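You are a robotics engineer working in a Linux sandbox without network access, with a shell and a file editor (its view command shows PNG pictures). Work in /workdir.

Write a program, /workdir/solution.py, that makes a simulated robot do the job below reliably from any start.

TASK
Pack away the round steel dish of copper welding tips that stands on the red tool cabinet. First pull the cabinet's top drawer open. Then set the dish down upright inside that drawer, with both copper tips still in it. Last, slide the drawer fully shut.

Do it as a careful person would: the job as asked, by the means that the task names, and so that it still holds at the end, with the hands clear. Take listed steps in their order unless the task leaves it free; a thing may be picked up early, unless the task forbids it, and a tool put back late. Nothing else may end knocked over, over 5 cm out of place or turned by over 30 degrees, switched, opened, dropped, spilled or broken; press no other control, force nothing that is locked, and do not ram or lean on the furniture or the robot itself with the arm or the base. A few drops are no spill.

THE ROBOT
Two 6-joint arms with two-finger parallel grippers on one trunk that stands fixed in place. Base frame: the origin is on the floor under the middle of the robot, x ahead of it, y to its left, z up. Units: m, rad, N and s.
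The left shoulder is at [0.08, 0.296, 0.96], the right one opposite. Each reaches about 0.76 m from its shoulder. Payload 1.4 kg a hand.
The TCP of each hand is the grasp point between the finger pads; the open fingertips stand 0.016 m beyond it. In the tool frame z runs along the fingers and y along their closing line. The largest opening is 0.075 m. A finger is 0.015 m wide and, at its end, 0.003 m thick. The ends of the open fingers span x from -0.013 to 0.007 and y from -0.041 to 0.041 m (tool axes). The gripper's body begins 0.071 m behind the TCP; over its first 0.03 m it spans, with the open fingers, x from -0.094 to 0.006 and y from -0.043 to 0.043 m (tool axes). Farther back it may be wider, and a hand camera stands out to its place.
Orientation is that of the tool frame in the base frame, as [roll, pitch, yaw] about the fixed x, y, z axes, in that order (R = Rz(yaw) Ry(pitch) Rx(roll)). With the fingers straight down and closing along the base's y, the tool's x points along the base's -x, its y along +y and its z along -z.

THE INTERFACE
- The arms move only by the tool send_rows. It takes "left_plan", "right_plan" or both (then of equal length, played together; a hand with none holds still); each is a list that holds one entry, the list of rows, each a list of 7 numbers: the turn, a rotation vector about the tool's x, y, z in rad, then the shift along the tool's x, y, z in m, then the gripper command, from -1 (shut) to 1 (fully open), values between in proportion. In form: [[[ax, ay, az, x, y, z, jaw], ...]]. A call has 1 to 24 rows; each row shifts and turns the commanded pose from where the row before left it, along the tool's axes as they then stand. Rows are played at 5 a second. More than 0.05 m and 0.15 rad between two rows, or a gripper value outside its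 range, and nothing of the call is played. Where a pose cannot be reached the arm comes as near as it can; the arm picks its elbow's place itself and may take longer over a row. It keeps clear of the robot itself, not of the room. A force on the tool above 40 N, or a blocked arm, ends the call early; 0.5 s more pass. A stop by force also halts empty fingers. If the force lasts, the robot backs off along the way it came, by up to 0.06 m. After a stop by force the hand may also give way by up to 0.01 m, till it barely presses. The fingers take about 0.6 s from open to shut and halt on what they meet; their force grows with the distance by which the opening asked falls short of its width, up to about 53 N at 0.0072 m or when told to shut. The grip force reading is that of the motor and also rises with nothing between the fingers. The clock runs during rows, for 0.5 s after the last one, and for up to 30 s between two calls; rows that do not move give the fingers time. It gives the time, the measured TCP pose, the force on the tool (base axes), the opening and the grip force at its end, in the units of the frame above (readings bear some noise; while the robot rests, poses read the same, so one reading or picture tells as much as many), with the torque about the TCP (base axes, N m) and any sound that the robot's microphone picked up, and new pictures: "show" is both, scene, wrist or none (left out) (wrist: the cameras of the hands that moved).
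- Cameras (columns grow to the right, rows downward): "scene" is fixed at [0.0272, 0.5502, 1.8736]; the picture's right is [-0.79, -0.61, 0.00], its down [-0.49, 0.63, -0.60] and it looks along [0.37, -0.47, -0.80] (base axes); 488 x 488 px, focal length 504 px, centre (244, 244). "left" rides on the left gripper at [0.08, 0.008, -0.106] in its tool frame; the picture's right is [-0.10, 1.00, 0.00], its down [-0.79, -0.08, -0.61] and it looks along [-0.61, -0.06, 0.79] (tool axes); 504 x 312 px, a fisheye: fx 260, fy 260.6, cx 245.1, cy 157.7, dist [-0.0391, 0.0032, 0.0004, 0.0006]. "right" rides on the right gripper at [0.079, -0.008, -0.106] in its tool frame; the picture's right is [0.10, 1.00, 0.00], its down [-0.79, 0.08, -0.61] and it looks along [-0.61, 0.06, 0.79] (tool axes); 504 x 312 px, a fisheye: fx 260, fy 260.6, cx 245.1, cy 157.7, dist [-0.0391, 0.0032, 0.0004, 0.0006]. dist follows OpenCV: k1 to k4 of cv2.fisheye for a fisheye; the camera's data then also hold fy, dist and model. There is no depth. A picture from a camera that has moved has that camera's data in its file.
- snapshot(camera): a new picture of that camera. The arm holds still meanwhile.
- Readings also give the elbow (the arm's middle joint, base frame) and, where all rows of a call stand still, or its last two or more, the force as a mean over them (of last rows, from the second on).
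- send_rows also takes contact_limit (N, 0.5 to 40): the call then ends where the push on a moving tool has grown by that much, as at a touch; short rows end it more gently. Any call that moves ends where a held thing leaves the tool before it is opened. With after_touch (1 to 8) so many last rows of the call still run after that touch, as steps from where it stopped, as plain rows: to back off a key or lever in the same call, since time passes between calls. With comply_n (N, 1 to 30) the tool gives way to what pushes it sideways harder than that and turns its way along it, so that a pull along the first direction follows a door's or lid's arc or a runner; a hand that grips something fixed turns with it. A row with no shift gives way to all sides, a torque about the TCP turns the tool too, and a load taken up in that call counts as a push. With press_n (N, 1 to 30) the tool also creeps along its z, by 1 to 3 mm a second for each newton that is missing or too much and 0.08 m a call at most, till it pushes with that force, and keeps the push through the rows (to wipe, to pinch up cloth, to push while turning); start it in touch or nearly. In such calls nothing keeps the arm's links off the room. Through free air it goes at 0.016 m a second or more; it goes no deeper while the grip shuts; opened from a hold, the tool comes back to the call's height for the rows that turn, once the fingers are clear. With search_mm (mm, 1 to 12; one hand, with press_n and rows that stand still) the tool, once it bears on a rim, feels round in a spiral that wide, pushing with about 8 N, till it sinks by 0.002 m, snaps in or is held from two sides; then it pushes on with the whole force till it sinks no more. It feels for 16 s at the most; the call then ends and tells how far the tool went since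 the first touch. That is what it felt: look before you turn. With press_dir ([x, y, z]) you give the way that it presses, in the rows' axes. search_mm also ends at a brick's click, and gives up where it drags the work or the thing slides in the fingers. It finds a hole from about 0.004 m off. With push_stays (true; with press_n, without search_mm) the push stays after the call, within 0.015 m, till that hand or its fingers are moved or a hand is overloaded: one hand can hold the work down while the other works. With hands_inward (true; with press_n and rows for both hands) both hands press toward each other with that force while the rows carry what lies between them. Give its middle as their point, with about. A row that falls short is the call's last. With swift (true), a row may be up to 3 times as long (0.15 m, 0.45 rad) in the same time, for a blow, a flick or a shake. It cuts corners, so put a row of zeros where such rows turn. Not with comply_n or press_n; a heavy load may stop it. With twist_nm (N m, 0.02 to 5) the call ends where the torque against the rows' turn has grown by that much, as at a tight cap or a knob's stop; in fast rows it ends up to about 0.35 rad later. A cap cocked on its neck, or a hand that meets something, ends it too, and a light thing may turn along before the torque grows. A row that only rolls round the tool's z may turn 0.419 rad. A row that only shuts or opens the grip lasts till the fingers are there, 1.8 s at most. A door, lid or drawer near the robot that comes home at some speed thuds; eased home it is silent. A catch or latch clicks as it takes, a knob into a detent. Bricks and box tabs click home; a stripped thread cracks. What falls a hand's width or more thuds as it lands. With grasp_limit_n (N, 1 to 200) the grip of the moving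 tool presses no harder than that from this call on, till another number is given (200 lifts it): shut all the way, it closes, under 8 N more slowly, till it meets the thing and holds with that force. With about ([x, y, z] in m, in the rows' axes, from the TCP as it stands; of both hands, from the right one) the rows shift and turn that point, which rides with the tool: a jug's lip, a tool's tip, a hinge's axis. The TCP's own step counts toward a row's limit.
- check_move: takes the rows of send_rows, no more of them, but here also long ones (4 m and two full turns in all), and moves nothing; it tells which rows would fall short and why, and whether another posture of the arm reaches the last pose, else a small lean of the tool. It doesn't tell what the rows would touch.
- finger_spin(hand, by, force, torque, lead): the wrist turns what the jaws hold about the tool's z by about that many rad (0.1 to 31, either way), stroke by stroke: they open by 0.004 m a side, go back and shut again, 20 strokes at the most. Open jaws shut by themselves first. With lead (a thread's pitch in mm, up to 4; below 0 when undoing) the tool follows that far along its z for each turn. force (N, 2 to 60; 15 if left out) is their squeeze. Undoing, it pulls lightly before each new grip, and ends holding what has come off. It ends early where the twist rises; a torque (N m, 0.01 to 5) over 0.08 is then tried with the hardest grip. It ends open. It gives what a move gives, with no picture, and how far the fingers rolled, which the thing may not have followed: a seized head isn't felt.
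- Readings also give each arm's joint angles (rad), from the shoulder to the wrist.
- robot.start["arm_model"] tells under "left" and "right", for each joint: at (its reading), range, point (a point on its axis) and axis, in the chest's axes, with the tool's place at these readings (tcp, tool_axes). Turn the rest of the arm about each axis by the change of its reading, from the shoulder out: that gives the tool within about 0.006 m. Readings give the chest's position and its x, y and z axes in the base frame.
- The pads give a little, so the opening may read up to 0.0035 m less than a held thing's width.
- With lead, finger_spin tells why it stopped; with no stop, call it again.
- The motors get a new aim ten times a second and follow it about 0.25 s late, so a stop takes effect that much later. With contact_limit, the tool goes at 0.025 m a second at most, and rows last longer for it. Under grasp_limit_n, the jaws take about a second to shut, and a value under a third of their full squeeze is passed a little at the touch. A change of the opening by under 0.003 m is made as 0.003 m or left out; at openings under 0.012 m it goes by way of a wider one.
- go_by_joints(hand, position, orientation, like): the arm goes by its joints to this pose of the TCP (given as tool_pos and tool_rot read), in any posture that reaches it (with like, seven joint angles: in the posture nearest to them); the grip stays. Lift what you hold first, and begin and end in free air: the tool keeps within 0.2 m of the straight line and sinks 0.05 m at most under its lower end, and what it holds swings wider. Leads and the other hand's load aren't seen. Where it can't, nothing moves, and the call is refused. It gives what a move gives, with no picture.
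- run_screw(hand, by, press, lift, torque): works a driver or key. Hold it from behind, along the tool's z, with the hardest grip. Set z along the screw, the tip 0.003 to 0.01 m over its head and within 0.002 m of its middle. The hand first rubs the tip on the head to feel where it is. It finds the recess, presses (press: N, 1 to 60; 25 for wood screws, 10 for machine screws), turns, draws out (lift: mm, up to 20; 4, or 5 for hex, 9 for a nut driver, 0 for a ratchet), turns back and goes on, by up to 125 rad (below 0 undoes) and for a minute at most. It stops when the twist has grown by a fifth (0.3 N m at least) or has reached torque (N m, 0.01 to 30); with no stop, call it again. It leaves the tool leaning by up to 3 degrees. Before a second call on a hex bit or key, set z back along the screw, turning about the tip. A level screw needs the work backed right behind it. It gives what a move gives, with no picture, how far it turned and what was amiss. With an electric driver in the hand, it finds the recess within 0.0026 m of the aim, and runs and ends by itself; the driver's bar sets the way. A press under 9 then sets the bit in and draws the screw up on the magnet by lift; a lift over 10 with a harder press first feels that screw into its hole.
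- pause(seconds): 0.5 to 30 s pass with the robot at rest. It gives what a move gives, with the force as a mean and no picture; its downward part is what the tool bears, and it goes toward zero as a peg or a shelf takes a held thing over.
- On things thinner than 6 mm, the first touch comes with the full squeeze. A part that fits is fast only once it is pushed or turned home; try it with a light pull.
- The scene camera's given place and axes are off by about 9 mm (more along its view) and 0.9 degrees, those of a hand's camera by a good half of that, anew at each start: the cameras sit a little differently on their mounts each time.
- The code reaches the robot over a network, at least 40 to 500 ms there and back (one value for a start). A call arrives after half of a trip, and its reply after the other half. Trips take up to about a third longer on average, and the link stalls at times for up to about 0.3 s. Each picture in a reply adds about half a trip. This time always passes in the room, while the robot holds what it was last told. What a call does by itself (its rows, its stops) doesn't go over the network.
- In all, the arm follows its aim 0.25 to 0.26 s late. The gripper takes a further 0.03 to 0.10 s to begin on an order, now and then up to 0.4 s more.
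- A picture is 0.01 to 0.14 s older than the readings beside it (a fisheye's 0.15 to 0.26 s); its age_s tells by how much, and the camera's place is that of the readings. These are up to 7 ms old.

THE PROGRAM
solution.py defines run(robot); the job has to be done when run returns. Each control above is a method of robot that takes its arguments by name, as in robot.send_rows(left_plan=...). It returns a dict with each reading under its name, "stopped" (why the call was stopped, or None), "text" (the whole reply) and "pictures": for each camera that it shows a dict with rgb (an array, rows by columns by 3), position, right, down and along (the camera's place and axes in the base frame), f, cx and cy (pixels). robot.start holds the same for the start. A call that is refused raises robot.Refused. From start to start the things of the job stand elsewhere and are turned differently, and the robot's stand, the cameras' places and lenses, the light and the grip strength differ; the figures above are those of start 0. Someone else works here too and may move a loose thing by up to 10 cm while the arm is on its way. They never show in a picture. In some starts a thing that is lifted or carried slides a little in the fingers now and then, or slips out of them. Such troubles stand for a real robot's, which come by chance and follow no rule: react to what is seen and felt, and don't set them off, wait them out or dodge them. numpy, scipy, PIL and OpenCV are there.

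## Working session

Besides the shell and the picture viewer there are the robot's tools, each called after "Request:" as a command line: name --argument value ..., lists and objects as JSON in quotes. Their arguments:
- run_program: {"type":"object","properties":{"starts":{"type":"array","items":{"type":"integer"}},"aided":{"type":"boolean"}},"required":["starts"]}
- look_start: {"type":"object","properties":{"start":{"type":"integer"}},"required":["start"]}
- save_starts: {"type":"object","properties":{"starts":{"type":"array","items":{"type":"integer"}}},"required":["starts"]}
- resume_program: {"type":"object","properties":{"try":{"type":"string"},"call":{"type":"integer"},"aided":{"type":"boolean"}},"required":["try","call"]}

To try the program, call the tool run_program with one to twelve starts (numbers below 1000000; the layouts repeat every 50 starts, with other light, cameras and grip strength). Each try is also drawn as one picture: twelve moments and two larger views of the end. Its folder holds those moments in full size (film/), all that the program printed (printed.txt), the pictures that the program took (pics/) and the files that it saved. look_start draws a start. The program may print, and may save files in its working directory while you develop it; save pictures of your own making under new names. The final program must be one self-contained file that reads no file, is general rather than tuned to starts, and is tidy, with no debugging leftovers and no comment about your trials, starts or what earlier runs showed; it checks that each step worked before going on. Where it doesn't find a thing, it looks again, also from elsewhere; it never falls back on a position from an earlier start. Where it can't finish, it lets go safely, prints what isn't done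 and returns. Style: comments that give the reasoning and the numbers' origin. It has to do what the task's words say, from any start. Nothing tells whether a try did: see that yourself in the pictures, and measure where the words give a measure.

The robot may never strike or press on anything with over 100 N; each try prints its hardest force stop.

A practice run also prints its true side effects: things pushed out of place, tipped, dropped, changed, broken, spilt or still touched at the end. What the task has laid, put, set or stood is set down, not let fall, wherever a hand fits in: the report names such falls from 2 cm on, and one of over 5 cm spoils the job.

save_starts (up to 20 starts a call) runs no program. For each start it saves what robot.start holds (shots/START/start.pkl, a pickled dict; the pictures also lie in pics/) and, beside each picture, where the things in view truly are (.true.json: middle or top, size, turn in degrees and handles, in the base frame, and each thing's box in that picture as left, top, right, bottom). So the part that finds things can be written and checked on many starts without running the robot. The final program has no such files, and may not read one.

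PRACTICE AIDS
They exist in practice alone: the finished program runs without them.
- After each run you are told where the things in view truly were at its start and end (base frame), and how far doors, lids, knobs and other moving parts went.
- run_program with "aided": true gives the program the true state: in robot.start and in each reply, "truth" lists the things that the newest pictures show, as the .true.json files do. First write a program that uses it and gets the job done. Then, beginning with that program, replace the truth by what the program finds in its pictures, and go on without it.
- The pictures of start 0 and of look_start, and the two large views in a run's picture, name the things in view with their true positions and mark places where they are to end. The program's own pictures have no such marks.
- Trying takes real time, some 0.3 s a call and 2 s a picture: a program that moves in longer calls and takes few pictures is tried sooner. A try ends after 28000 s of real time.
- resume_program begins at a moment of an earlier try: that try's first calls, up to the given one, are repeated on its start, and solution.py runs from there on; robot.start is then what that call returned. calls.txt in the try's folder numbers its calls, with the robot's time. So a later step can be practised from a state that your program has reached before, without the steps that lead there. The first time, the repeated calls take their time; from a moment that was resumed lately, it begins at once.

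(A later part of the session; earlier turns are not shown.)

Request:
run_program --starts '[624,625,626,627,628,629,630,631,632,633,635,636]'

```text
start 624: the program ran to its end; ended at 133 s after 63 calls; force stops 0; side effects: none; picture: runs/093_start624/film.png
truly, at the start (base frame, m): top tool cabinet drawer middle [0.637, 0.241, 0.872], slid to 0.0 (shut 0.0, open 0.375); steel parts dish middle [0.665, 0.141, 0.981], turned -45.0 degrees; sanding block middle [0.481, 0.368, 0.975], turned 45.0 degrees; new contact tip middle [0.651, 0.156, 0.977], turned -45.0 degrees; new contact tip middle [0.679, 0.127, 0.977], turned -45.0 degrees; second tool cabinet drawer middle [0.637, 0.241, 0.779], slid to 0.0 (shut 0.0, open 0.375); third tool cabinet drawer middle [0.637, 0.241, 0.685], slid to 0.0 (shut 0.0, open 0.375); vice handle middle [0.663, -0.568, 0.928], turned to 0.0 degrees (shut 0.0, open 8640.0); ink pad middle [0.898, 0.276, 0.966], turned -45.0 degrees; vice jaw middle [0.786, -0.444, 0.912], slid to 0.0 (shut 0.0, open 0.096)
truly, at the end (base frame, m): top tool cabinet drawer middle [0.637, 0.241, 0.872], slid to 0.0 (shut 0.0, open 0.375); steel parts dish middle [0.654, 0.203, 0.873], turned -61.0 degrees; sanding block middle [0.481, 0.368, 0.975], turned 45.0 degrees; new contact tip middle [0.644, 0.22, 0.87], turned -62.0 degrees; new contact tip middle [0.663, 0.186, 0.87], turned -60.0 degrees; second tool cabinet drawer middle [0.637, 0.241, 0.779], slid to 0.0 (shut 0.0, open 0.375)
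truly, parts that move: top tool cabinet drawer slides from 0 (shut) to 375 (open) mm: 0 at the start, 0 to 211.6 on the way, 0 at the end; second tool cabinet drawer slides from 0 (shut) to 375 (open) mm: 0 at the start, 0 to 0 on the way, 0 at the end; third tool cabinet drawer slides from 0 (shut) to 375 (open) mm: 0 at the start, 0 to 0 on the way, 0 at the end; vice handle turns from 0 (shut) to 8640 (open) degrees: 0 at the start, 0 to 0 on the way, 0 at the end; vice jaw slides from 0 (shut) to 96 (open) mm: 0 at the start, 0 to 0 on the way, 0 at the end; fourth tool cabinet drawer slides from 0 (shut) to 375 (open) mm: 0 at the start, 0 to 0 on the way, 0 at the end
Done: the dish stands in the shut top drawer with both tips in it.

start 625: the program ran to its end; ended at 146 s after 68 calls; force stops 0; side effects: none; picture: runs/093_start625/film.png
truly, at the start (base frame, m): top tool cabinet drawer middle [0.673, 0.206, 0.872], slid to 0.0 (shut 0.0, open 0.375); steel parts dish middle [0.643, 0.163, 0.981], turned -45.0 degrees; sanding block middle [0.516, 0.332, 0.975], turned 45.0 degrees; new contact tip middle [0.629, 0.177, 0.977], turned -45.0 degrees; new contact tip middle [0.657, 0.149, 0.977], turned -45.0 degrees; second tool cabinet drawer middle [0.673, 0.206, 0.779], slid to 0.0 (shut 0.0, open 0.375); ink pad middle [0.876, 0.298, 0.966], turned -45.0 degrees; third tool cabinet drawer middle [0.673, 0.206, 0.685], slid to 0.0 (shut 0.0, open 0.375); vice handle middle [0.698, -0.603, 0.928], turned to 0.0 degrees (shut 0.0, open 8640.0)
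truly, at the end (base frame, m): top tool cabinet drawer middle [0.673, 0.206, 0.872], slid to 0.0 (shut 0.0, open 0.375); steel parts dish middle [0.678, 0.218, 0.873], turned -65.0 degrees; sanding block middle [0.516, 0.332, 0.975], turned 45.0 degrees; new contact tip middle [0.669, 0.234, 0.87], turned -71.0 degrees; new contact tip middle [0.683, 0.199, 0.87], turned -73.0 degrees; second tool cabinet drawer middle [0.673, 0.206, 0.779], slid to 0.0 (shut 0.0, open 0.375)
truly, parts that move: top tool cabinet drawer slides from 0 (shut) to 375 (open) mm: 0 at the start, 0 to 265.1 on the way, 0 at the end; second tool cabinet drawer slides from 0 (shut) to 375 (open) mm: 0 at the start, 0 to 0 on the way, 0 at the end; third tool cabinet drawer slides from 0 (shut) to 375 (open) mm: 0 at the start, 0 to 0 on the way, 0 at the end; vice handle turns from 0 (shut) to 8640 (open) degrees: 0 at the start, 0 to 0 on the way, 0 at the end; fourth tool cabinet drawer slides from 0 (shut) to 375 (open) mm: 0 at the start, 0 to 0 on the way, 0 at the end
Done: the dish stands in the shut top drawer with both tips in it.

start 626: the program ran to its end; ended at 120 s after 63 calls; force stops 0; side effects: none; picture: runs/093_start626/film.png
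truly, at the start (base frame, m): top tool cabinet drawer middle [0.673, 0.277, 0.872], slid to 0.0 (shut 0.0, open 0.375); steel parts dish middle [0.615, 0.262, 0.981], turned -45.0 degrees; sanding block middle [0.516, 0.403, 0.975], turned 45.0 degrees; new contact tip middle [0.601, 0.276, 0.977], turned -45.0 degrees; new contact tip middle [0.629, 0.247, 0.977], turned -45.0 degrees; vice handle middle [0.698, -0.532, 0.928], turned to 0.0 degrees (shut 0.0, open 8640.0); second tool cabinet drawer middle [0.673, 0.277, 0.779], slid to 0.0 (shut 0.0, open 0.375); third tool cabinet drawer middle [0.673, 0.277, 0.685], slid to 0.0 (shut 0.0, open 0.375); vice jaw middle [0.821, -0.409, 0.912], slid to 0.0 (shut 0.0, open 0.096)
truly, at the end (base frame, m): top tool cabinet drawer middle [0.673, 0.277, 0.872], slid to -0.0 (shut 0.0, open 0.375); steel parts dish middle [0.678, 0.288, 0.873], turned -67.0 degrees; sanding block middle [0.516, 0.403, 0.975], turned 45.0 degrees
truly, parts that move: top tool cabinet drawer slides from 0 (shut) to 375 (open) mm: 0 at the start, 0 to 265.6 on the way, -0 at the end; vice handle turns from 0 (shut) to 8640 (open) degrees: 0 at the start, 0 to 0 on the way, 0 at the end; second tool cabinet drawer slides from 0 (shut) to 375 (open) mm: 0 at the start, 0 to 0 on the way, 0 at the end; third tool cabinet drawer slides from 0 (shut) to 375 (open) mm: 0 at the start, 0 to 0 on the way, 0 at the end; vice jaw slides from 0 (shut) to 96 (open) mm: 0 at the start, 0 to 0 on the way, 0 at the end; fourth tool cabinet drawer slides from 0 (shut) to 375 (open) mm: 0 at the start, 0 to 0 on the way, 0 at the end
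Done: the dish stands in the shut top drawer with both tips in it.

start 627: the program ran to its end; ended at 133 s after 68 calls; force stops 0; side effects: none; picture: runs/093_start627/film.png
truly, at the start (base frame, m): top tool cabinet drawer middle [0.673, 0.206, 0.872], slid to 0.0 (shut 0.0, open 0.375); steel parts dish middle [0.694, 0.112, 0.981], turned -45.0 degrees; sanding block middle [0.516, 0.332, 0.975], turned 45.0 degrees; new contact tip middle [0.68, 0.127, 0.977], turned -45.0 degrees; new contact tip middle [0.708, 0.098, 0.977], turned -45.0 degrees; second tool cabinet drawer middle [0.673, 0.206, 0.779], slid to 0.0 (shut 0.0, open 0.375); third tool cabinet drawer middle [0.673, 0.206, 0.685], slid to 0.0 (shut 0.0, open 0.375); vice handle middle [0.698, -0.603, 0.928], turned to 0.0 degrees (shut 0.0, open 8640.0); ink pad middle [0.927, 0.247, 0.966], turned -45.0 degrees
truly, at the end (base frame, m): top tool cabinet drawer middle [0.673, 0.206, 0.872], slid to 0.0 (shut 0.0, open 0.375); steel parts dish middle [0.655, 0.244, 0.873], turned -63.0 degrees; sanding block middle [0.516, 0.332, 0.975], turned 45.0 degrees; new contact tip middle [0.646, 0.262, 0.87], turned -63.0 degrees; new contact tip middle [0.664, 0.227, 0.87], turned -62.0 degrees; second tool cabinet drawer middle [0.673, 0.206, 0.779], slid to 0.0 (shut 0.0, open 0.375)
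truly, parts that move: top tool cabinet drawer slides from 0 (shut) to 375 (open) mm: 0 at the start, 0 to 270.8 on the way, 0 at the end; second tool cabinet drawer slides from 0 (shut) to 375 (open) mm: 0 at the start, 0 to 0 on the way, 0 at the end; third tool cabinet drawer slides from 0 (shut) to 375 (open) mm: 0 at the start, 0 to 0 on the way, 0 at the end; vice handle turns from 0 (shut) to 8640 (open) degrees: 0 at the start, 0 to 0 on the way, 0 at the end; fourth tool cabinet drawer slides from 0 (shut) to 375 (open) mm: 0 at the start, 0 to 0 on the way, 0 at the end
Done: the dish stands in the shut top drawer with both tips in it.

start 628: the program ran to its end; ended at 117 s after 63 calls; force stops 0; side effects: none; picture: runs/093_start628/film.png
truly, at the start (base frame, m): top tool cabinet drawer middle [0.637, 0.241, 0.872], slid to 0.0 (shut 0.0, open 0.375); steel parts dish middle [0.577, 0.229, 0.981], turned -45.0 degrees; sanding block middle [0.481, 0.368, 0.975], turned 45.0 degrees; new contact tip middle [0.563, 0.243, 0.977], turned -45.0 degrees; new contact tip middle [0.591, 0.215, 0.977], turned -45.0 degrees; second tool cabinet drawer middle [0.637, 0.241, 0.779], slid to 0.0 (shut 0.0, open 0.375); ink pad middle [0.81, 0.363, 0.966], turned -45.0 degrees; vice handle middle [0.663, -0.568, 0.928], turned to 0.0 degrees (shut 0.0, open 8640.0); third tool cabinet drawer middle [0.637, 0.241, 0.685], slid to 0.0 (shut 0.0, open 0.375); vice jaw middle [0.786, -0.444, 0.912], slid to 0.0 (shut 0.0, open 0.096); rubber stamp middle [0.916, 0.286, 0.999], turned -45.0 degrees
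truly, at the end (base frame, m): top tool cabinet drawer middle [0.637, 0.241, 0.872], slid to 0.0 (shut 0.0, open 0.375); steel parts dish middle [0.626, 0.234, 0.873], turned -67.0 degrees; sanding block middle [0.481, 0.368, 0.975], turned 45.0 degrees; new contact tip middle [0.634, 0.215, 0.87], turned -67.0 degrees; new contact tip middle [0.619, 0.252, 0.87], turned -68.0 degrees; second tool cabinet drawer middle [0.637, 0.241, 0.779], slid to 0.0 (shut 0.0, open 0.375)
truly, parts that move: top tool cabinet drawer slides from 0 (shut) to 375 (open) mm: 0 at the start, 0 to 219.7 on the way, 0 at the end; second tool cabinet drawer slides from 0 (shut) to 375 (open) mm: 0 at the start, 0 to 0 on the way, 0 at the end; vice handle turns from 0 (shut) to 8640 (open) degrees: 0 at the start, 0 to 0 on the way, 0 at the end; third tool cabinet drawer slides from 0 (shut) to 375 (open) mm: 0 at the start, 0 to 0 on the way, 0 at the end; vice jaw slides from 0 (shut) to 96 (open) mm: 0 at the start, 0 to 0 on the way, 0 at the end; fourth tool cabinet drawer slides from 0 (shut) to 375 (open) mm: 0 at the start, 0 to 0 on the way, 0 at the end
Done: the dish stands in the shut top drawer with both tips in it.

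start 629: the program ran to its end; ended at 118 s after 64 calls; force stops 0; side effects: none; picture: runs/093_start629/film.png
truly, at the start (base frame, m): top tool cabinet drawer middle [0.743, 0.206, 0.872], slid to 0.0 (shut 0.0, open 0.375); steel parts dish middle [0.662, 0.215, 0.981], turned -45.0 degrees; sanding block middle [0.587, 0.332, 0.975], turned 45.0 degrees; parts bin middle [0.297, 0.65, 0.86], turned -49.0 degrees; new contact tip middle [0.648, 0.229, 0.977], turned -45.0 degrees; new contact tip middle [0.676, 0.201, 0.977], turned -45.0 degrees
truly, at the end (base frame, m): top tool cabinet drawer middle [0.743, 0.206, 0.872], slid to 0.0 (shut 0.0, open 0.375); steel parts dish middle [0.725, 0.245, 0.873], turned -61.0 degrees; sanding block middle [0.587, 0.332, 0.975], turned 45.0 degrees; new contact tip middle [0.715, 0.265, 0.869], turned -57.0 degrees
truly, parts that move: top tool cabinet drawer slides from 0 (shut) to 375 (open) mm: 0 at the start, 0 to 270.2 on the way, 0 at the end; second tool cabinet drawer slides from 0 (shut) to 375 (open) mm: 0 at the start, 0 to 0 on the way, 0 at the end; third tool cabinet drawer slides from 0 (shut) to 375 (open) mm: 0 at the start, 0 to 0 on the way, 0 at the end; fourth tool cabinet drawer slides from 0 (shut) to 375 (open) mm: 0 at the start, 0 to 0 on the way, 0 at the end
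Done: the dish stands in the shut top drawer with both tips in it.

start 630: the program ran to its end; ended at 165 s after 106 calls; force stops 0; side effects: none; picture: runs/093_start630/film.png
truly, at the start (base frame, m): top tool cabinet drawer middle [0.708, 0.171, 0.872], slid to 0.0 (shut 0.0, open 0.375); steel parts dish middle [0.752, 0.144, 0.981], turned -45.0 degrees; sanding block middle [0.552, 0.297, 0.975], turned 45.0 degrees; new contact tip middle [0.738, 0.158, 0.977], turned -45.0 degrees; new contact tip middle [0.767, 0.13, 0.977], turned -45.0 degrees; second tool cabinet drawer middle [0.708, 0.171, 0.779], slid to 0.0 (shut 0.0, open 0.375); third tool cabinet drawer middle [0.708, 0.171, 0.685], slid to 0.0 (shut 0.0, open 0.375); parts bin middle [0.262, 0.614, 0.86], turned -49.0 degrees
truly, at the end (base frame, m): top tool cabinet drawer middle [0.708, 0.171, 0.872], slid to 0.0 (shut 0.0, open 0.375); steel parts dish middle [0.726, 0.177, 0.873], turned -67.0 degrees; sanding block middle [0.552, 0.297, 0.975], turned 45.0 degrees; new contact tip middle [0.719, 0.195, 0.87], turned -67.0 degrees; new contact tip middle [0.734, 0.159, 0.87], turned -67.0 degrees; second tool cabinet drawer middle [0.708, 0.171, 0.779], slid to 0.0 (shut 0.0, open 0.375)
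truly, parts that move: top tool cabinet drawer slides from 0 (shut) to 375 (open) mm: 0 at the start, 0 to 268.1 on the way, 0 at the end; second tool cabinet drawer slides from 0 (shut) to 375 (open) mm: 0 at the start, 0 to 0 on the way, 0 at the end; third tool cabinet drawer slides from 0 (shut) to 375 (open) mm: 0 at the start, 0 to 0 on the way, 0 at the end; fourth tool cabinet drawer slides from 0 (shut) to 375 (open) mm: 0 at the start, 0 to 0 on the way, 0 at the end
Done: the dish stands in the shut top drawer with both tips in it.

start 631: the program ran to its end; ended at 110 s after 62 calls; force stops 0; side effects: none; picture: runs/093_start631/film.png
truly, at the start (base frame, m): top tool cabinet drawer middle [0.637, 0.241, 0.872], slid to 0.0 (shut 0.0, open 0.375); steel parts dish middle [0.659, 0.147, 0.981], turned -45.0 degrees; sanding block middle [0.481, 0.368, 0.975], turned 45.0 degrees; new contact tip middle [0.645, 0.161, 0.977], turned -45.0 degrees; new contact tip middle [0.673, 0.133, 0.977], turned -45.0 degrees; second tool cabinet drawer middle [0.637, 0.241, 0.779], slid to 0.0 (shut 0.0, open 0.375); vice handle middle [0.663, -0.568, 0.928], turned to 0.0 degrees (shut 0.0, open 8640.0); third tool cabinet drawer middle [0.637, 0.241, 0.685], slid to 0.0 (shut 0.0, open 0.375); ink pad middle [0.892, 0.281, 0.966], turned -45.0 degrees; vice jaw middle [0.786, -0.444, 0.912], slid to 0.0 (shut 0.0, open 0.096)
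truly, at the end (base frame, m): top tool cabinet drawer middle [0.637, 0.241, 0.872], slid to 0.0 (shut 0.0, open 0.375); steel parts dish middle [0.633, 0.239, 0.873], turned -73.0 degrees; sanding block middle [0.481, 0.368, 0.975], turned 45.0 degrees; new contact tip middle [0.628, 0.258, 0.87], turned -73.0 degrees; new contact tip middle [0.641, 0.221, 0.87], turned -66.0 degrees; second tool cabinet drawer middle [0.637, 0.241, 0.779], slid to 0.0 (shut 0.0, open 0.375)
truly, parts that move: top tool cabinet drawer slides from 0 (shut) to 375 (open) mm: 0 at the start, 0 to 225.1 on the way, 0 at the end; second tool cabinet drawer slides from 0 (shut) to 375 (open) mm: 0 at the start, 0 to 0 on the way, 0 at the end; vice handle turns from 0 (shut) to 8640 (open) degrees: 0 at the start, 0 to 0 on the way, 0 at the end; third tool cabinet drawer slides from 0 (shut) to 375 (open) mm: 0 at the start, 0 to 0 on the way, 0 at the end; vice jaw slides from 0 (shut) to 96 (open) mm: 0 at the start, 0 to 0 on the way, 0 at the end; fourth tool cabinet drawer slides from 0 (shut) to 375 (open) mm: 0 at the start, 0 to 0 on the way, 0 at the end
Done: the dish stands in the shut top drawer with both tips in it.

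start 632: the program ran to its end; ended at 123 s after 67 calls; force stops 0; side effects: none; picture: runs/093_start632/film.png
truly, at the start (base frame, m): top tool cabinet drawer middle [0.637, 0.241, 0.872], slid to 0.0 (shut 0.0, open 0.375); steel parts dish middle [0.602, 0.204, 0.981], turned -45.0 degrees; sanding block middle [0.481, 0.368, 0.975], turned 45.0 degrees; new contact tip middle [0.588, 0.218, 0.977], turned -45.0 degrees; new contact tip middle [0.617, 0.19, 0.977], turned -45.0 degrees; second tool cabinet drawer middle [0.637, 0.241, 0.779], slid to 0.0 (shut 0.0, open 0.375); ink pad middle [0.836, 0.338, 0.966], turned -45.0 degrees; vice handle middle [0.663, -0.568, 0.928], turned to 0.0 degrees (shut 0.0, open 8640.0); third tool cabinet drawer middle [0.637, 0.241, 0.685], slid to 0.0 (shut 0.0, open 0.375); vice jaw middle [0.786, -0.444, 0.912], slid to 0.0 (shut 0.0, open 0.096)
truly, at the end (base frame, m): top tool cabinet drawer middle [0.637, 0.241, 0.872], slid to 0.0 (shut 0.0, open 0.375); steel parts dish middle [0.629, 0.229, 0.873], turned -60.0 degrees; sanding block middle [0.481, 0.368, 0.975], turned 45.0 degrees; new contact tip middle [0.619, 0.246, 0.87], turned -60.0 degrees; new contact tip middle [0.638, 0.212, 0.87], turned -60.0 degrees; second tool cabinet drawer middle [0.637, 0.241, 0.779], slid to 0.0 (shut 0.0, open 0.375)
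truly, parts that move: top tool cabinet drawer slides from 0 (shut) to 375 (open) mm: 0 at the start, 0 to 210.4 on the way, 0 at the end; second tool cabinet drawer slides from 0 (shut) to 375 (open) mm: 0 at the start, 0 to 0 on the way, 0 at the end; vice handle turns from 0 (shut) to 8640 (open) degrees: 0 at the start, 0 to 0 on the way, 0 at the end; third tool cabinet drawer slides from 0 (shut) to 375 (open) mm: 0 at the start, 0 to 0 on the way, 0 at the end; vice jaw slides from 0 (shut) to 96 (open) mm: 0 at the start, 0 to 0 on the way, 0 at the end; fourth tool cabinet drawer slides from 0 (shut) to 375 (open) mm: 0 at the start, 0 to 0 on the way, 0 at the end
Done: the dish stands in the shut top drawer with both tips in it.

start 633: the program ran to its end; ended at 346 s after 202 calls; force stops 0; side effects: none; picture: runs/093_start633/film.png
truly, at the start (base frame, m): top tool cabinet drawer middle [0.673, 0.206, 0.872], slid to 0.0 (shut 0.0, open 0.375); steel parts dish middle [0.691, 0.115, 0.981], turned -45.0 degrees; sanding block middle [0.516, 0.332, 0.975], turned 45.0 degrees; new contact tip middle [0.677, 0.129, 0.977], turned -45.0 degrees; new contact tip middle [0.705, 0.101, 0.977], turned -45.0 degrees; second tool cabinet drawer middle [0.673, 0.206, 0.779], slid to 0.0 (shut 0.0, open 0.375); third tool cabinet drawer middle [0.673, 0.206, 0.685], slid to 0.0 (shut 0.0, open 0.375); vice handle middle [0.698, -0.603, 0.928], turned to 0.0 degrees (shut 0.0, open 8640.0); ink pad middle [0.924, 0.25, 0.966], turned -45.0 degrees
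truly, at the end (base frame, m): top tool cabinet drawer middle [0.673, 0.206, 0.872], slid to 0.0 (shut 0.0, open 0.375); steel parts dish middle [0.688, 0.207, 0.873], turned -68.0 degrees; sanding block middle [0.516, 0.332, 0.975], turned 45.0 degrees; new contact tip middle [0.702, 0.212, 0.87], turned -91.0 degrees; new contact tip middle [0.719, 0.181, 0.87], turned -61.0 degrees; second tool cabinet drawer middle [0.673, 0.206, 0.779], slid to 0.0 (shut 0.0, open 0.375)
truly, parts that move: top tool cabinet drawer slides from 0 (shut) to 375 (open) mm: 0 at the start, 0 to 257.6 on the way, 0 at the end; second tool cabinet drawer slides from 0 (shut) to 375 (open) mm: 0 at the start, 0 to 0 on the way, 0 at the end; third tool cabinet drawer slides from 0 (shut) to 375 (open) mm: 0 at the start, 0 to 0 on the way, 0 at the end; vice handle turns from 0 (shut) to 8640 (open) degrees: 0 at the start, 0 to 0 on the way, 0 at the end; fourth tool cabinet drawer slides from 0 (shut) to 375 (open) mm: 0 at the start, 0 to 0 on the way, 0 at the end
Done: the dish stands in the shut top drawer with both tips in it.

start 635: the program ran to its end; ended at 129 s after 73 calls; force stops 0; side effects: none; picture: runs/093_start635/film.png
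truly, at the start (base frame, m): top tool cabinet drawer middle [0.673, 0.206, 0.872], slid to 0.0 (shut 0.0, open 0.375); steel parts dish middle [0.716, 0.179, 0.981], turned -45.0 degrees; sanding block middle [0.516, 0.332, 0.975], turned 45.0 degrees; new contact tip middle [0.702, 0.193, 0.977], turned -45.0 degrees; new contact tip middle [0.73, 0.165, 0.977], turned -45.0 degrees; second tool cabinet drawer middle [0.673, 0.206, 0.779], slid to 0.0 (shut 0.0, open 0.375); third tool cabinet drawer middle [0.673, 0.206, 0.685], slid to 0.0 (shut 0.0, open 0.375); vice handle middle [0.698, -0.603, 0.928], turned to 0.0 degrees (shut 0.0, open 8640.0)
truly, at the end (base frame, m): top tool cabinet drawer middle [0.673, 0.206, 0.872], slid to 0.0 (shut 0.0, open 0.375); steel parts dish middle [0.71, 0.186, 0.873], turned -73.0 degrees; sanding block middle [0.516, 0.332, 0.975], turned 45.0 degrees; new contact tip middle [0.705, 0.206, 0.87], turned -71.0 degrees; new contact tip middle [0.721, 0.172, 0.87], turned -61.0 degrees; second tool cabinet drawer middle [0.673, 0.206, 0.779], slid to 0.0 (shut 0.0, open 0.375)
truly, parts that move: top tool cabinet drawer slides from 0 (shut) to 375 (open) mm: 0 at the start, 0 to 268.3 on the way, 0 at the end; second tool cabinet drawer slides from 0 (shut) to 375 (open) mm: 0 at the start, 0 to 0 on the way, 0 at the end; third tool cabinet drawer slides from 0 (shut) to 375 (open) mm: 0 at the start, 0 to 0 on the way, 0 at the end; vice handle turns from 0 (shut) to 8640 (open) degrees: 0 at the start, 0 to 0 on the way, 0 at the end; fourth tool cabinet drawer slides from 0 (shut) to 375 (open) mm: 0 at the start, 0 to 0 on the way, 0 at the end
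Done: the dish stands in the shut top drawer with both tips in it.

start 636: the program ran to its end; ended at 159 s after 103 calls; force stops 0; side effects: none; picture: runs/093_start636/film.png
truly, at the start (base frame, m): top tool cabinet drawer middle [0.673, 0.206, 0.872], slid to 0.0 (shut 0.0, open 0.375); steel parts dish middle [0.7, 0.106, 0.981], turned -45.0 degrees; sanding block middle [0.516, 0.332, 0.975], turned 45.0 degrees; new contact tip middle [0.686, 0.12, 0.977], turned -45.0 degrees; new contact tip middle [0.714, 0.092, 0.977], turned -45.0 degrees; second tool cabinet drawer middle [0.673, 0.206, 0.779], slid to 0.0 (shut 0.0, open 0.375); third tool cabinet drawer middle [0.673, 0.206, 0.685], slid to 0.0 (shut 0.0, open 0.375); vice handle middle [0.698, -0.603, 0.928], turned to 0.0 degrees (shut 0.0, open 8640.0)
truly, at the end (base frame, m): top tool cabinet drawer middle [0.673, 0.206, 0.872], slid to 0.0 (shut 0.0, open 0.375); steel parts dish middle [0.682, 0.212, 0.873], turned -57.0 degrees; sanding block middle [0.516, 0.332, 0.975], turned 45.0 degrees; new contact tip middle [0.671, 0.229, 0.87], turned -56.0 degrees; new contact tip middle [0.692, 0.196, 0.87], turned -55.0 degrees
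truly, parts that move: top tool cabinet drawer slides from 0 (shut) to 375 (open) mm: 0 at the start, 0 to 260.1 on the way, 0 at the end; second tool cabinet drawer slides from 0 (shut) to 375 (open) mm: 0 at the start, 0 to 0 on the way, 0 at the end; third tool cabinet drawer slides from 0 (shut) to 375 (open) mm: 0 at the start, 0 to 0 on the way, 0 at the end; vice handle turns from 0 (shut) to 8640 (open) degrees: 0 at the start, 0 to 0 on the way, 0 at the end; fourth tool cabinet drawer slides from 0 (shut) to 375 (open) mm: 0 at the start, 0 to 0 on the way, 0 at the end
Done: the dish stands in the shut top drawer with both tips in it.
```

View /workdir/runs/093_start633/film.png

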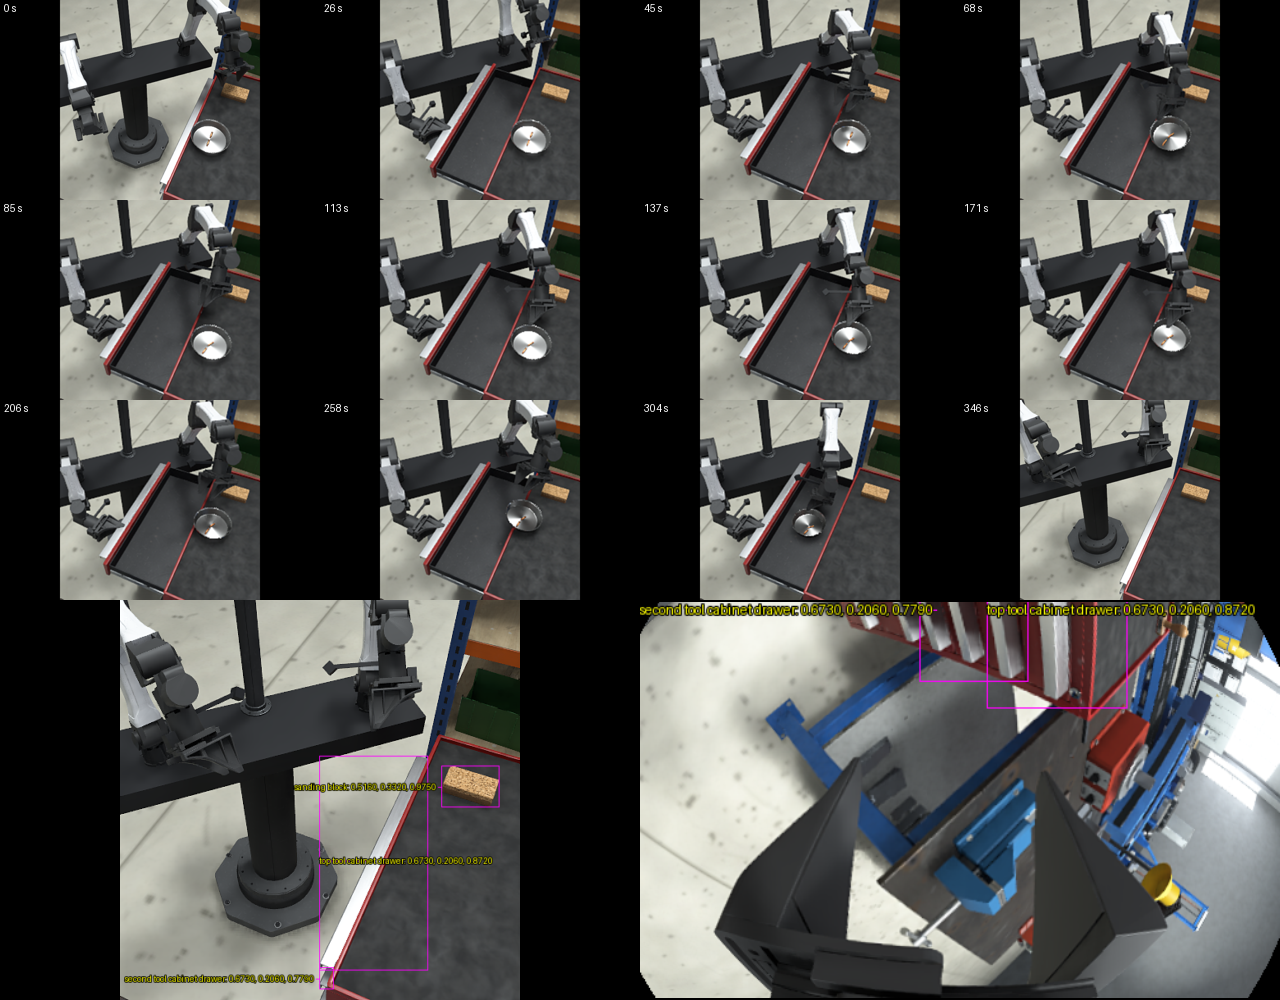

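```bash
cd /workdir && ls runs/093_start633/pics | grep png | tr '\n' ' '; python3 - <<'E'
import cv2,glob,numpy as np
fs=[f for f in sorted(glob.glob('runs/093_start633/pics/*.png')) if 'scene' not in f][4:]
ims=[]
for f in fs:
    im=cv2.resize(cv2.imread(f),None,fx=.45,fy=.45,interpolation=cv2.INTER_AREA);cv2.putText(im,f.split('/')[-1][:5],(2,12),0,.45,(0,255,255),1);ims.append(im)
n=6
while len(ims)%n: ims.append(ims[0]*0)
cv2.imwrite('pics/z633.png',np.vstack([np.hstack(ims[i:i+n]) for i in range(0,len(ims),n)]))
E
```

```text
000_left.png 000_right.png 000_scene.png 007_right.png 010_right.png 018_scene.png 022_left.png 026_left.png 031_left.png 044_left.png 060_left.png 064_left.png 068_left.png 074_left.png 105_left.png 108_left.png 112_left.png 117_left.png 146_left.png 150_left.png 153_left.png 159_left.png 171_left.png 178_left.png 181_left.png 185_left.png 189_left.png 198_left.png 204_left.png 208_left.png 211_left.png 226_left.png 238_scene.png 
```

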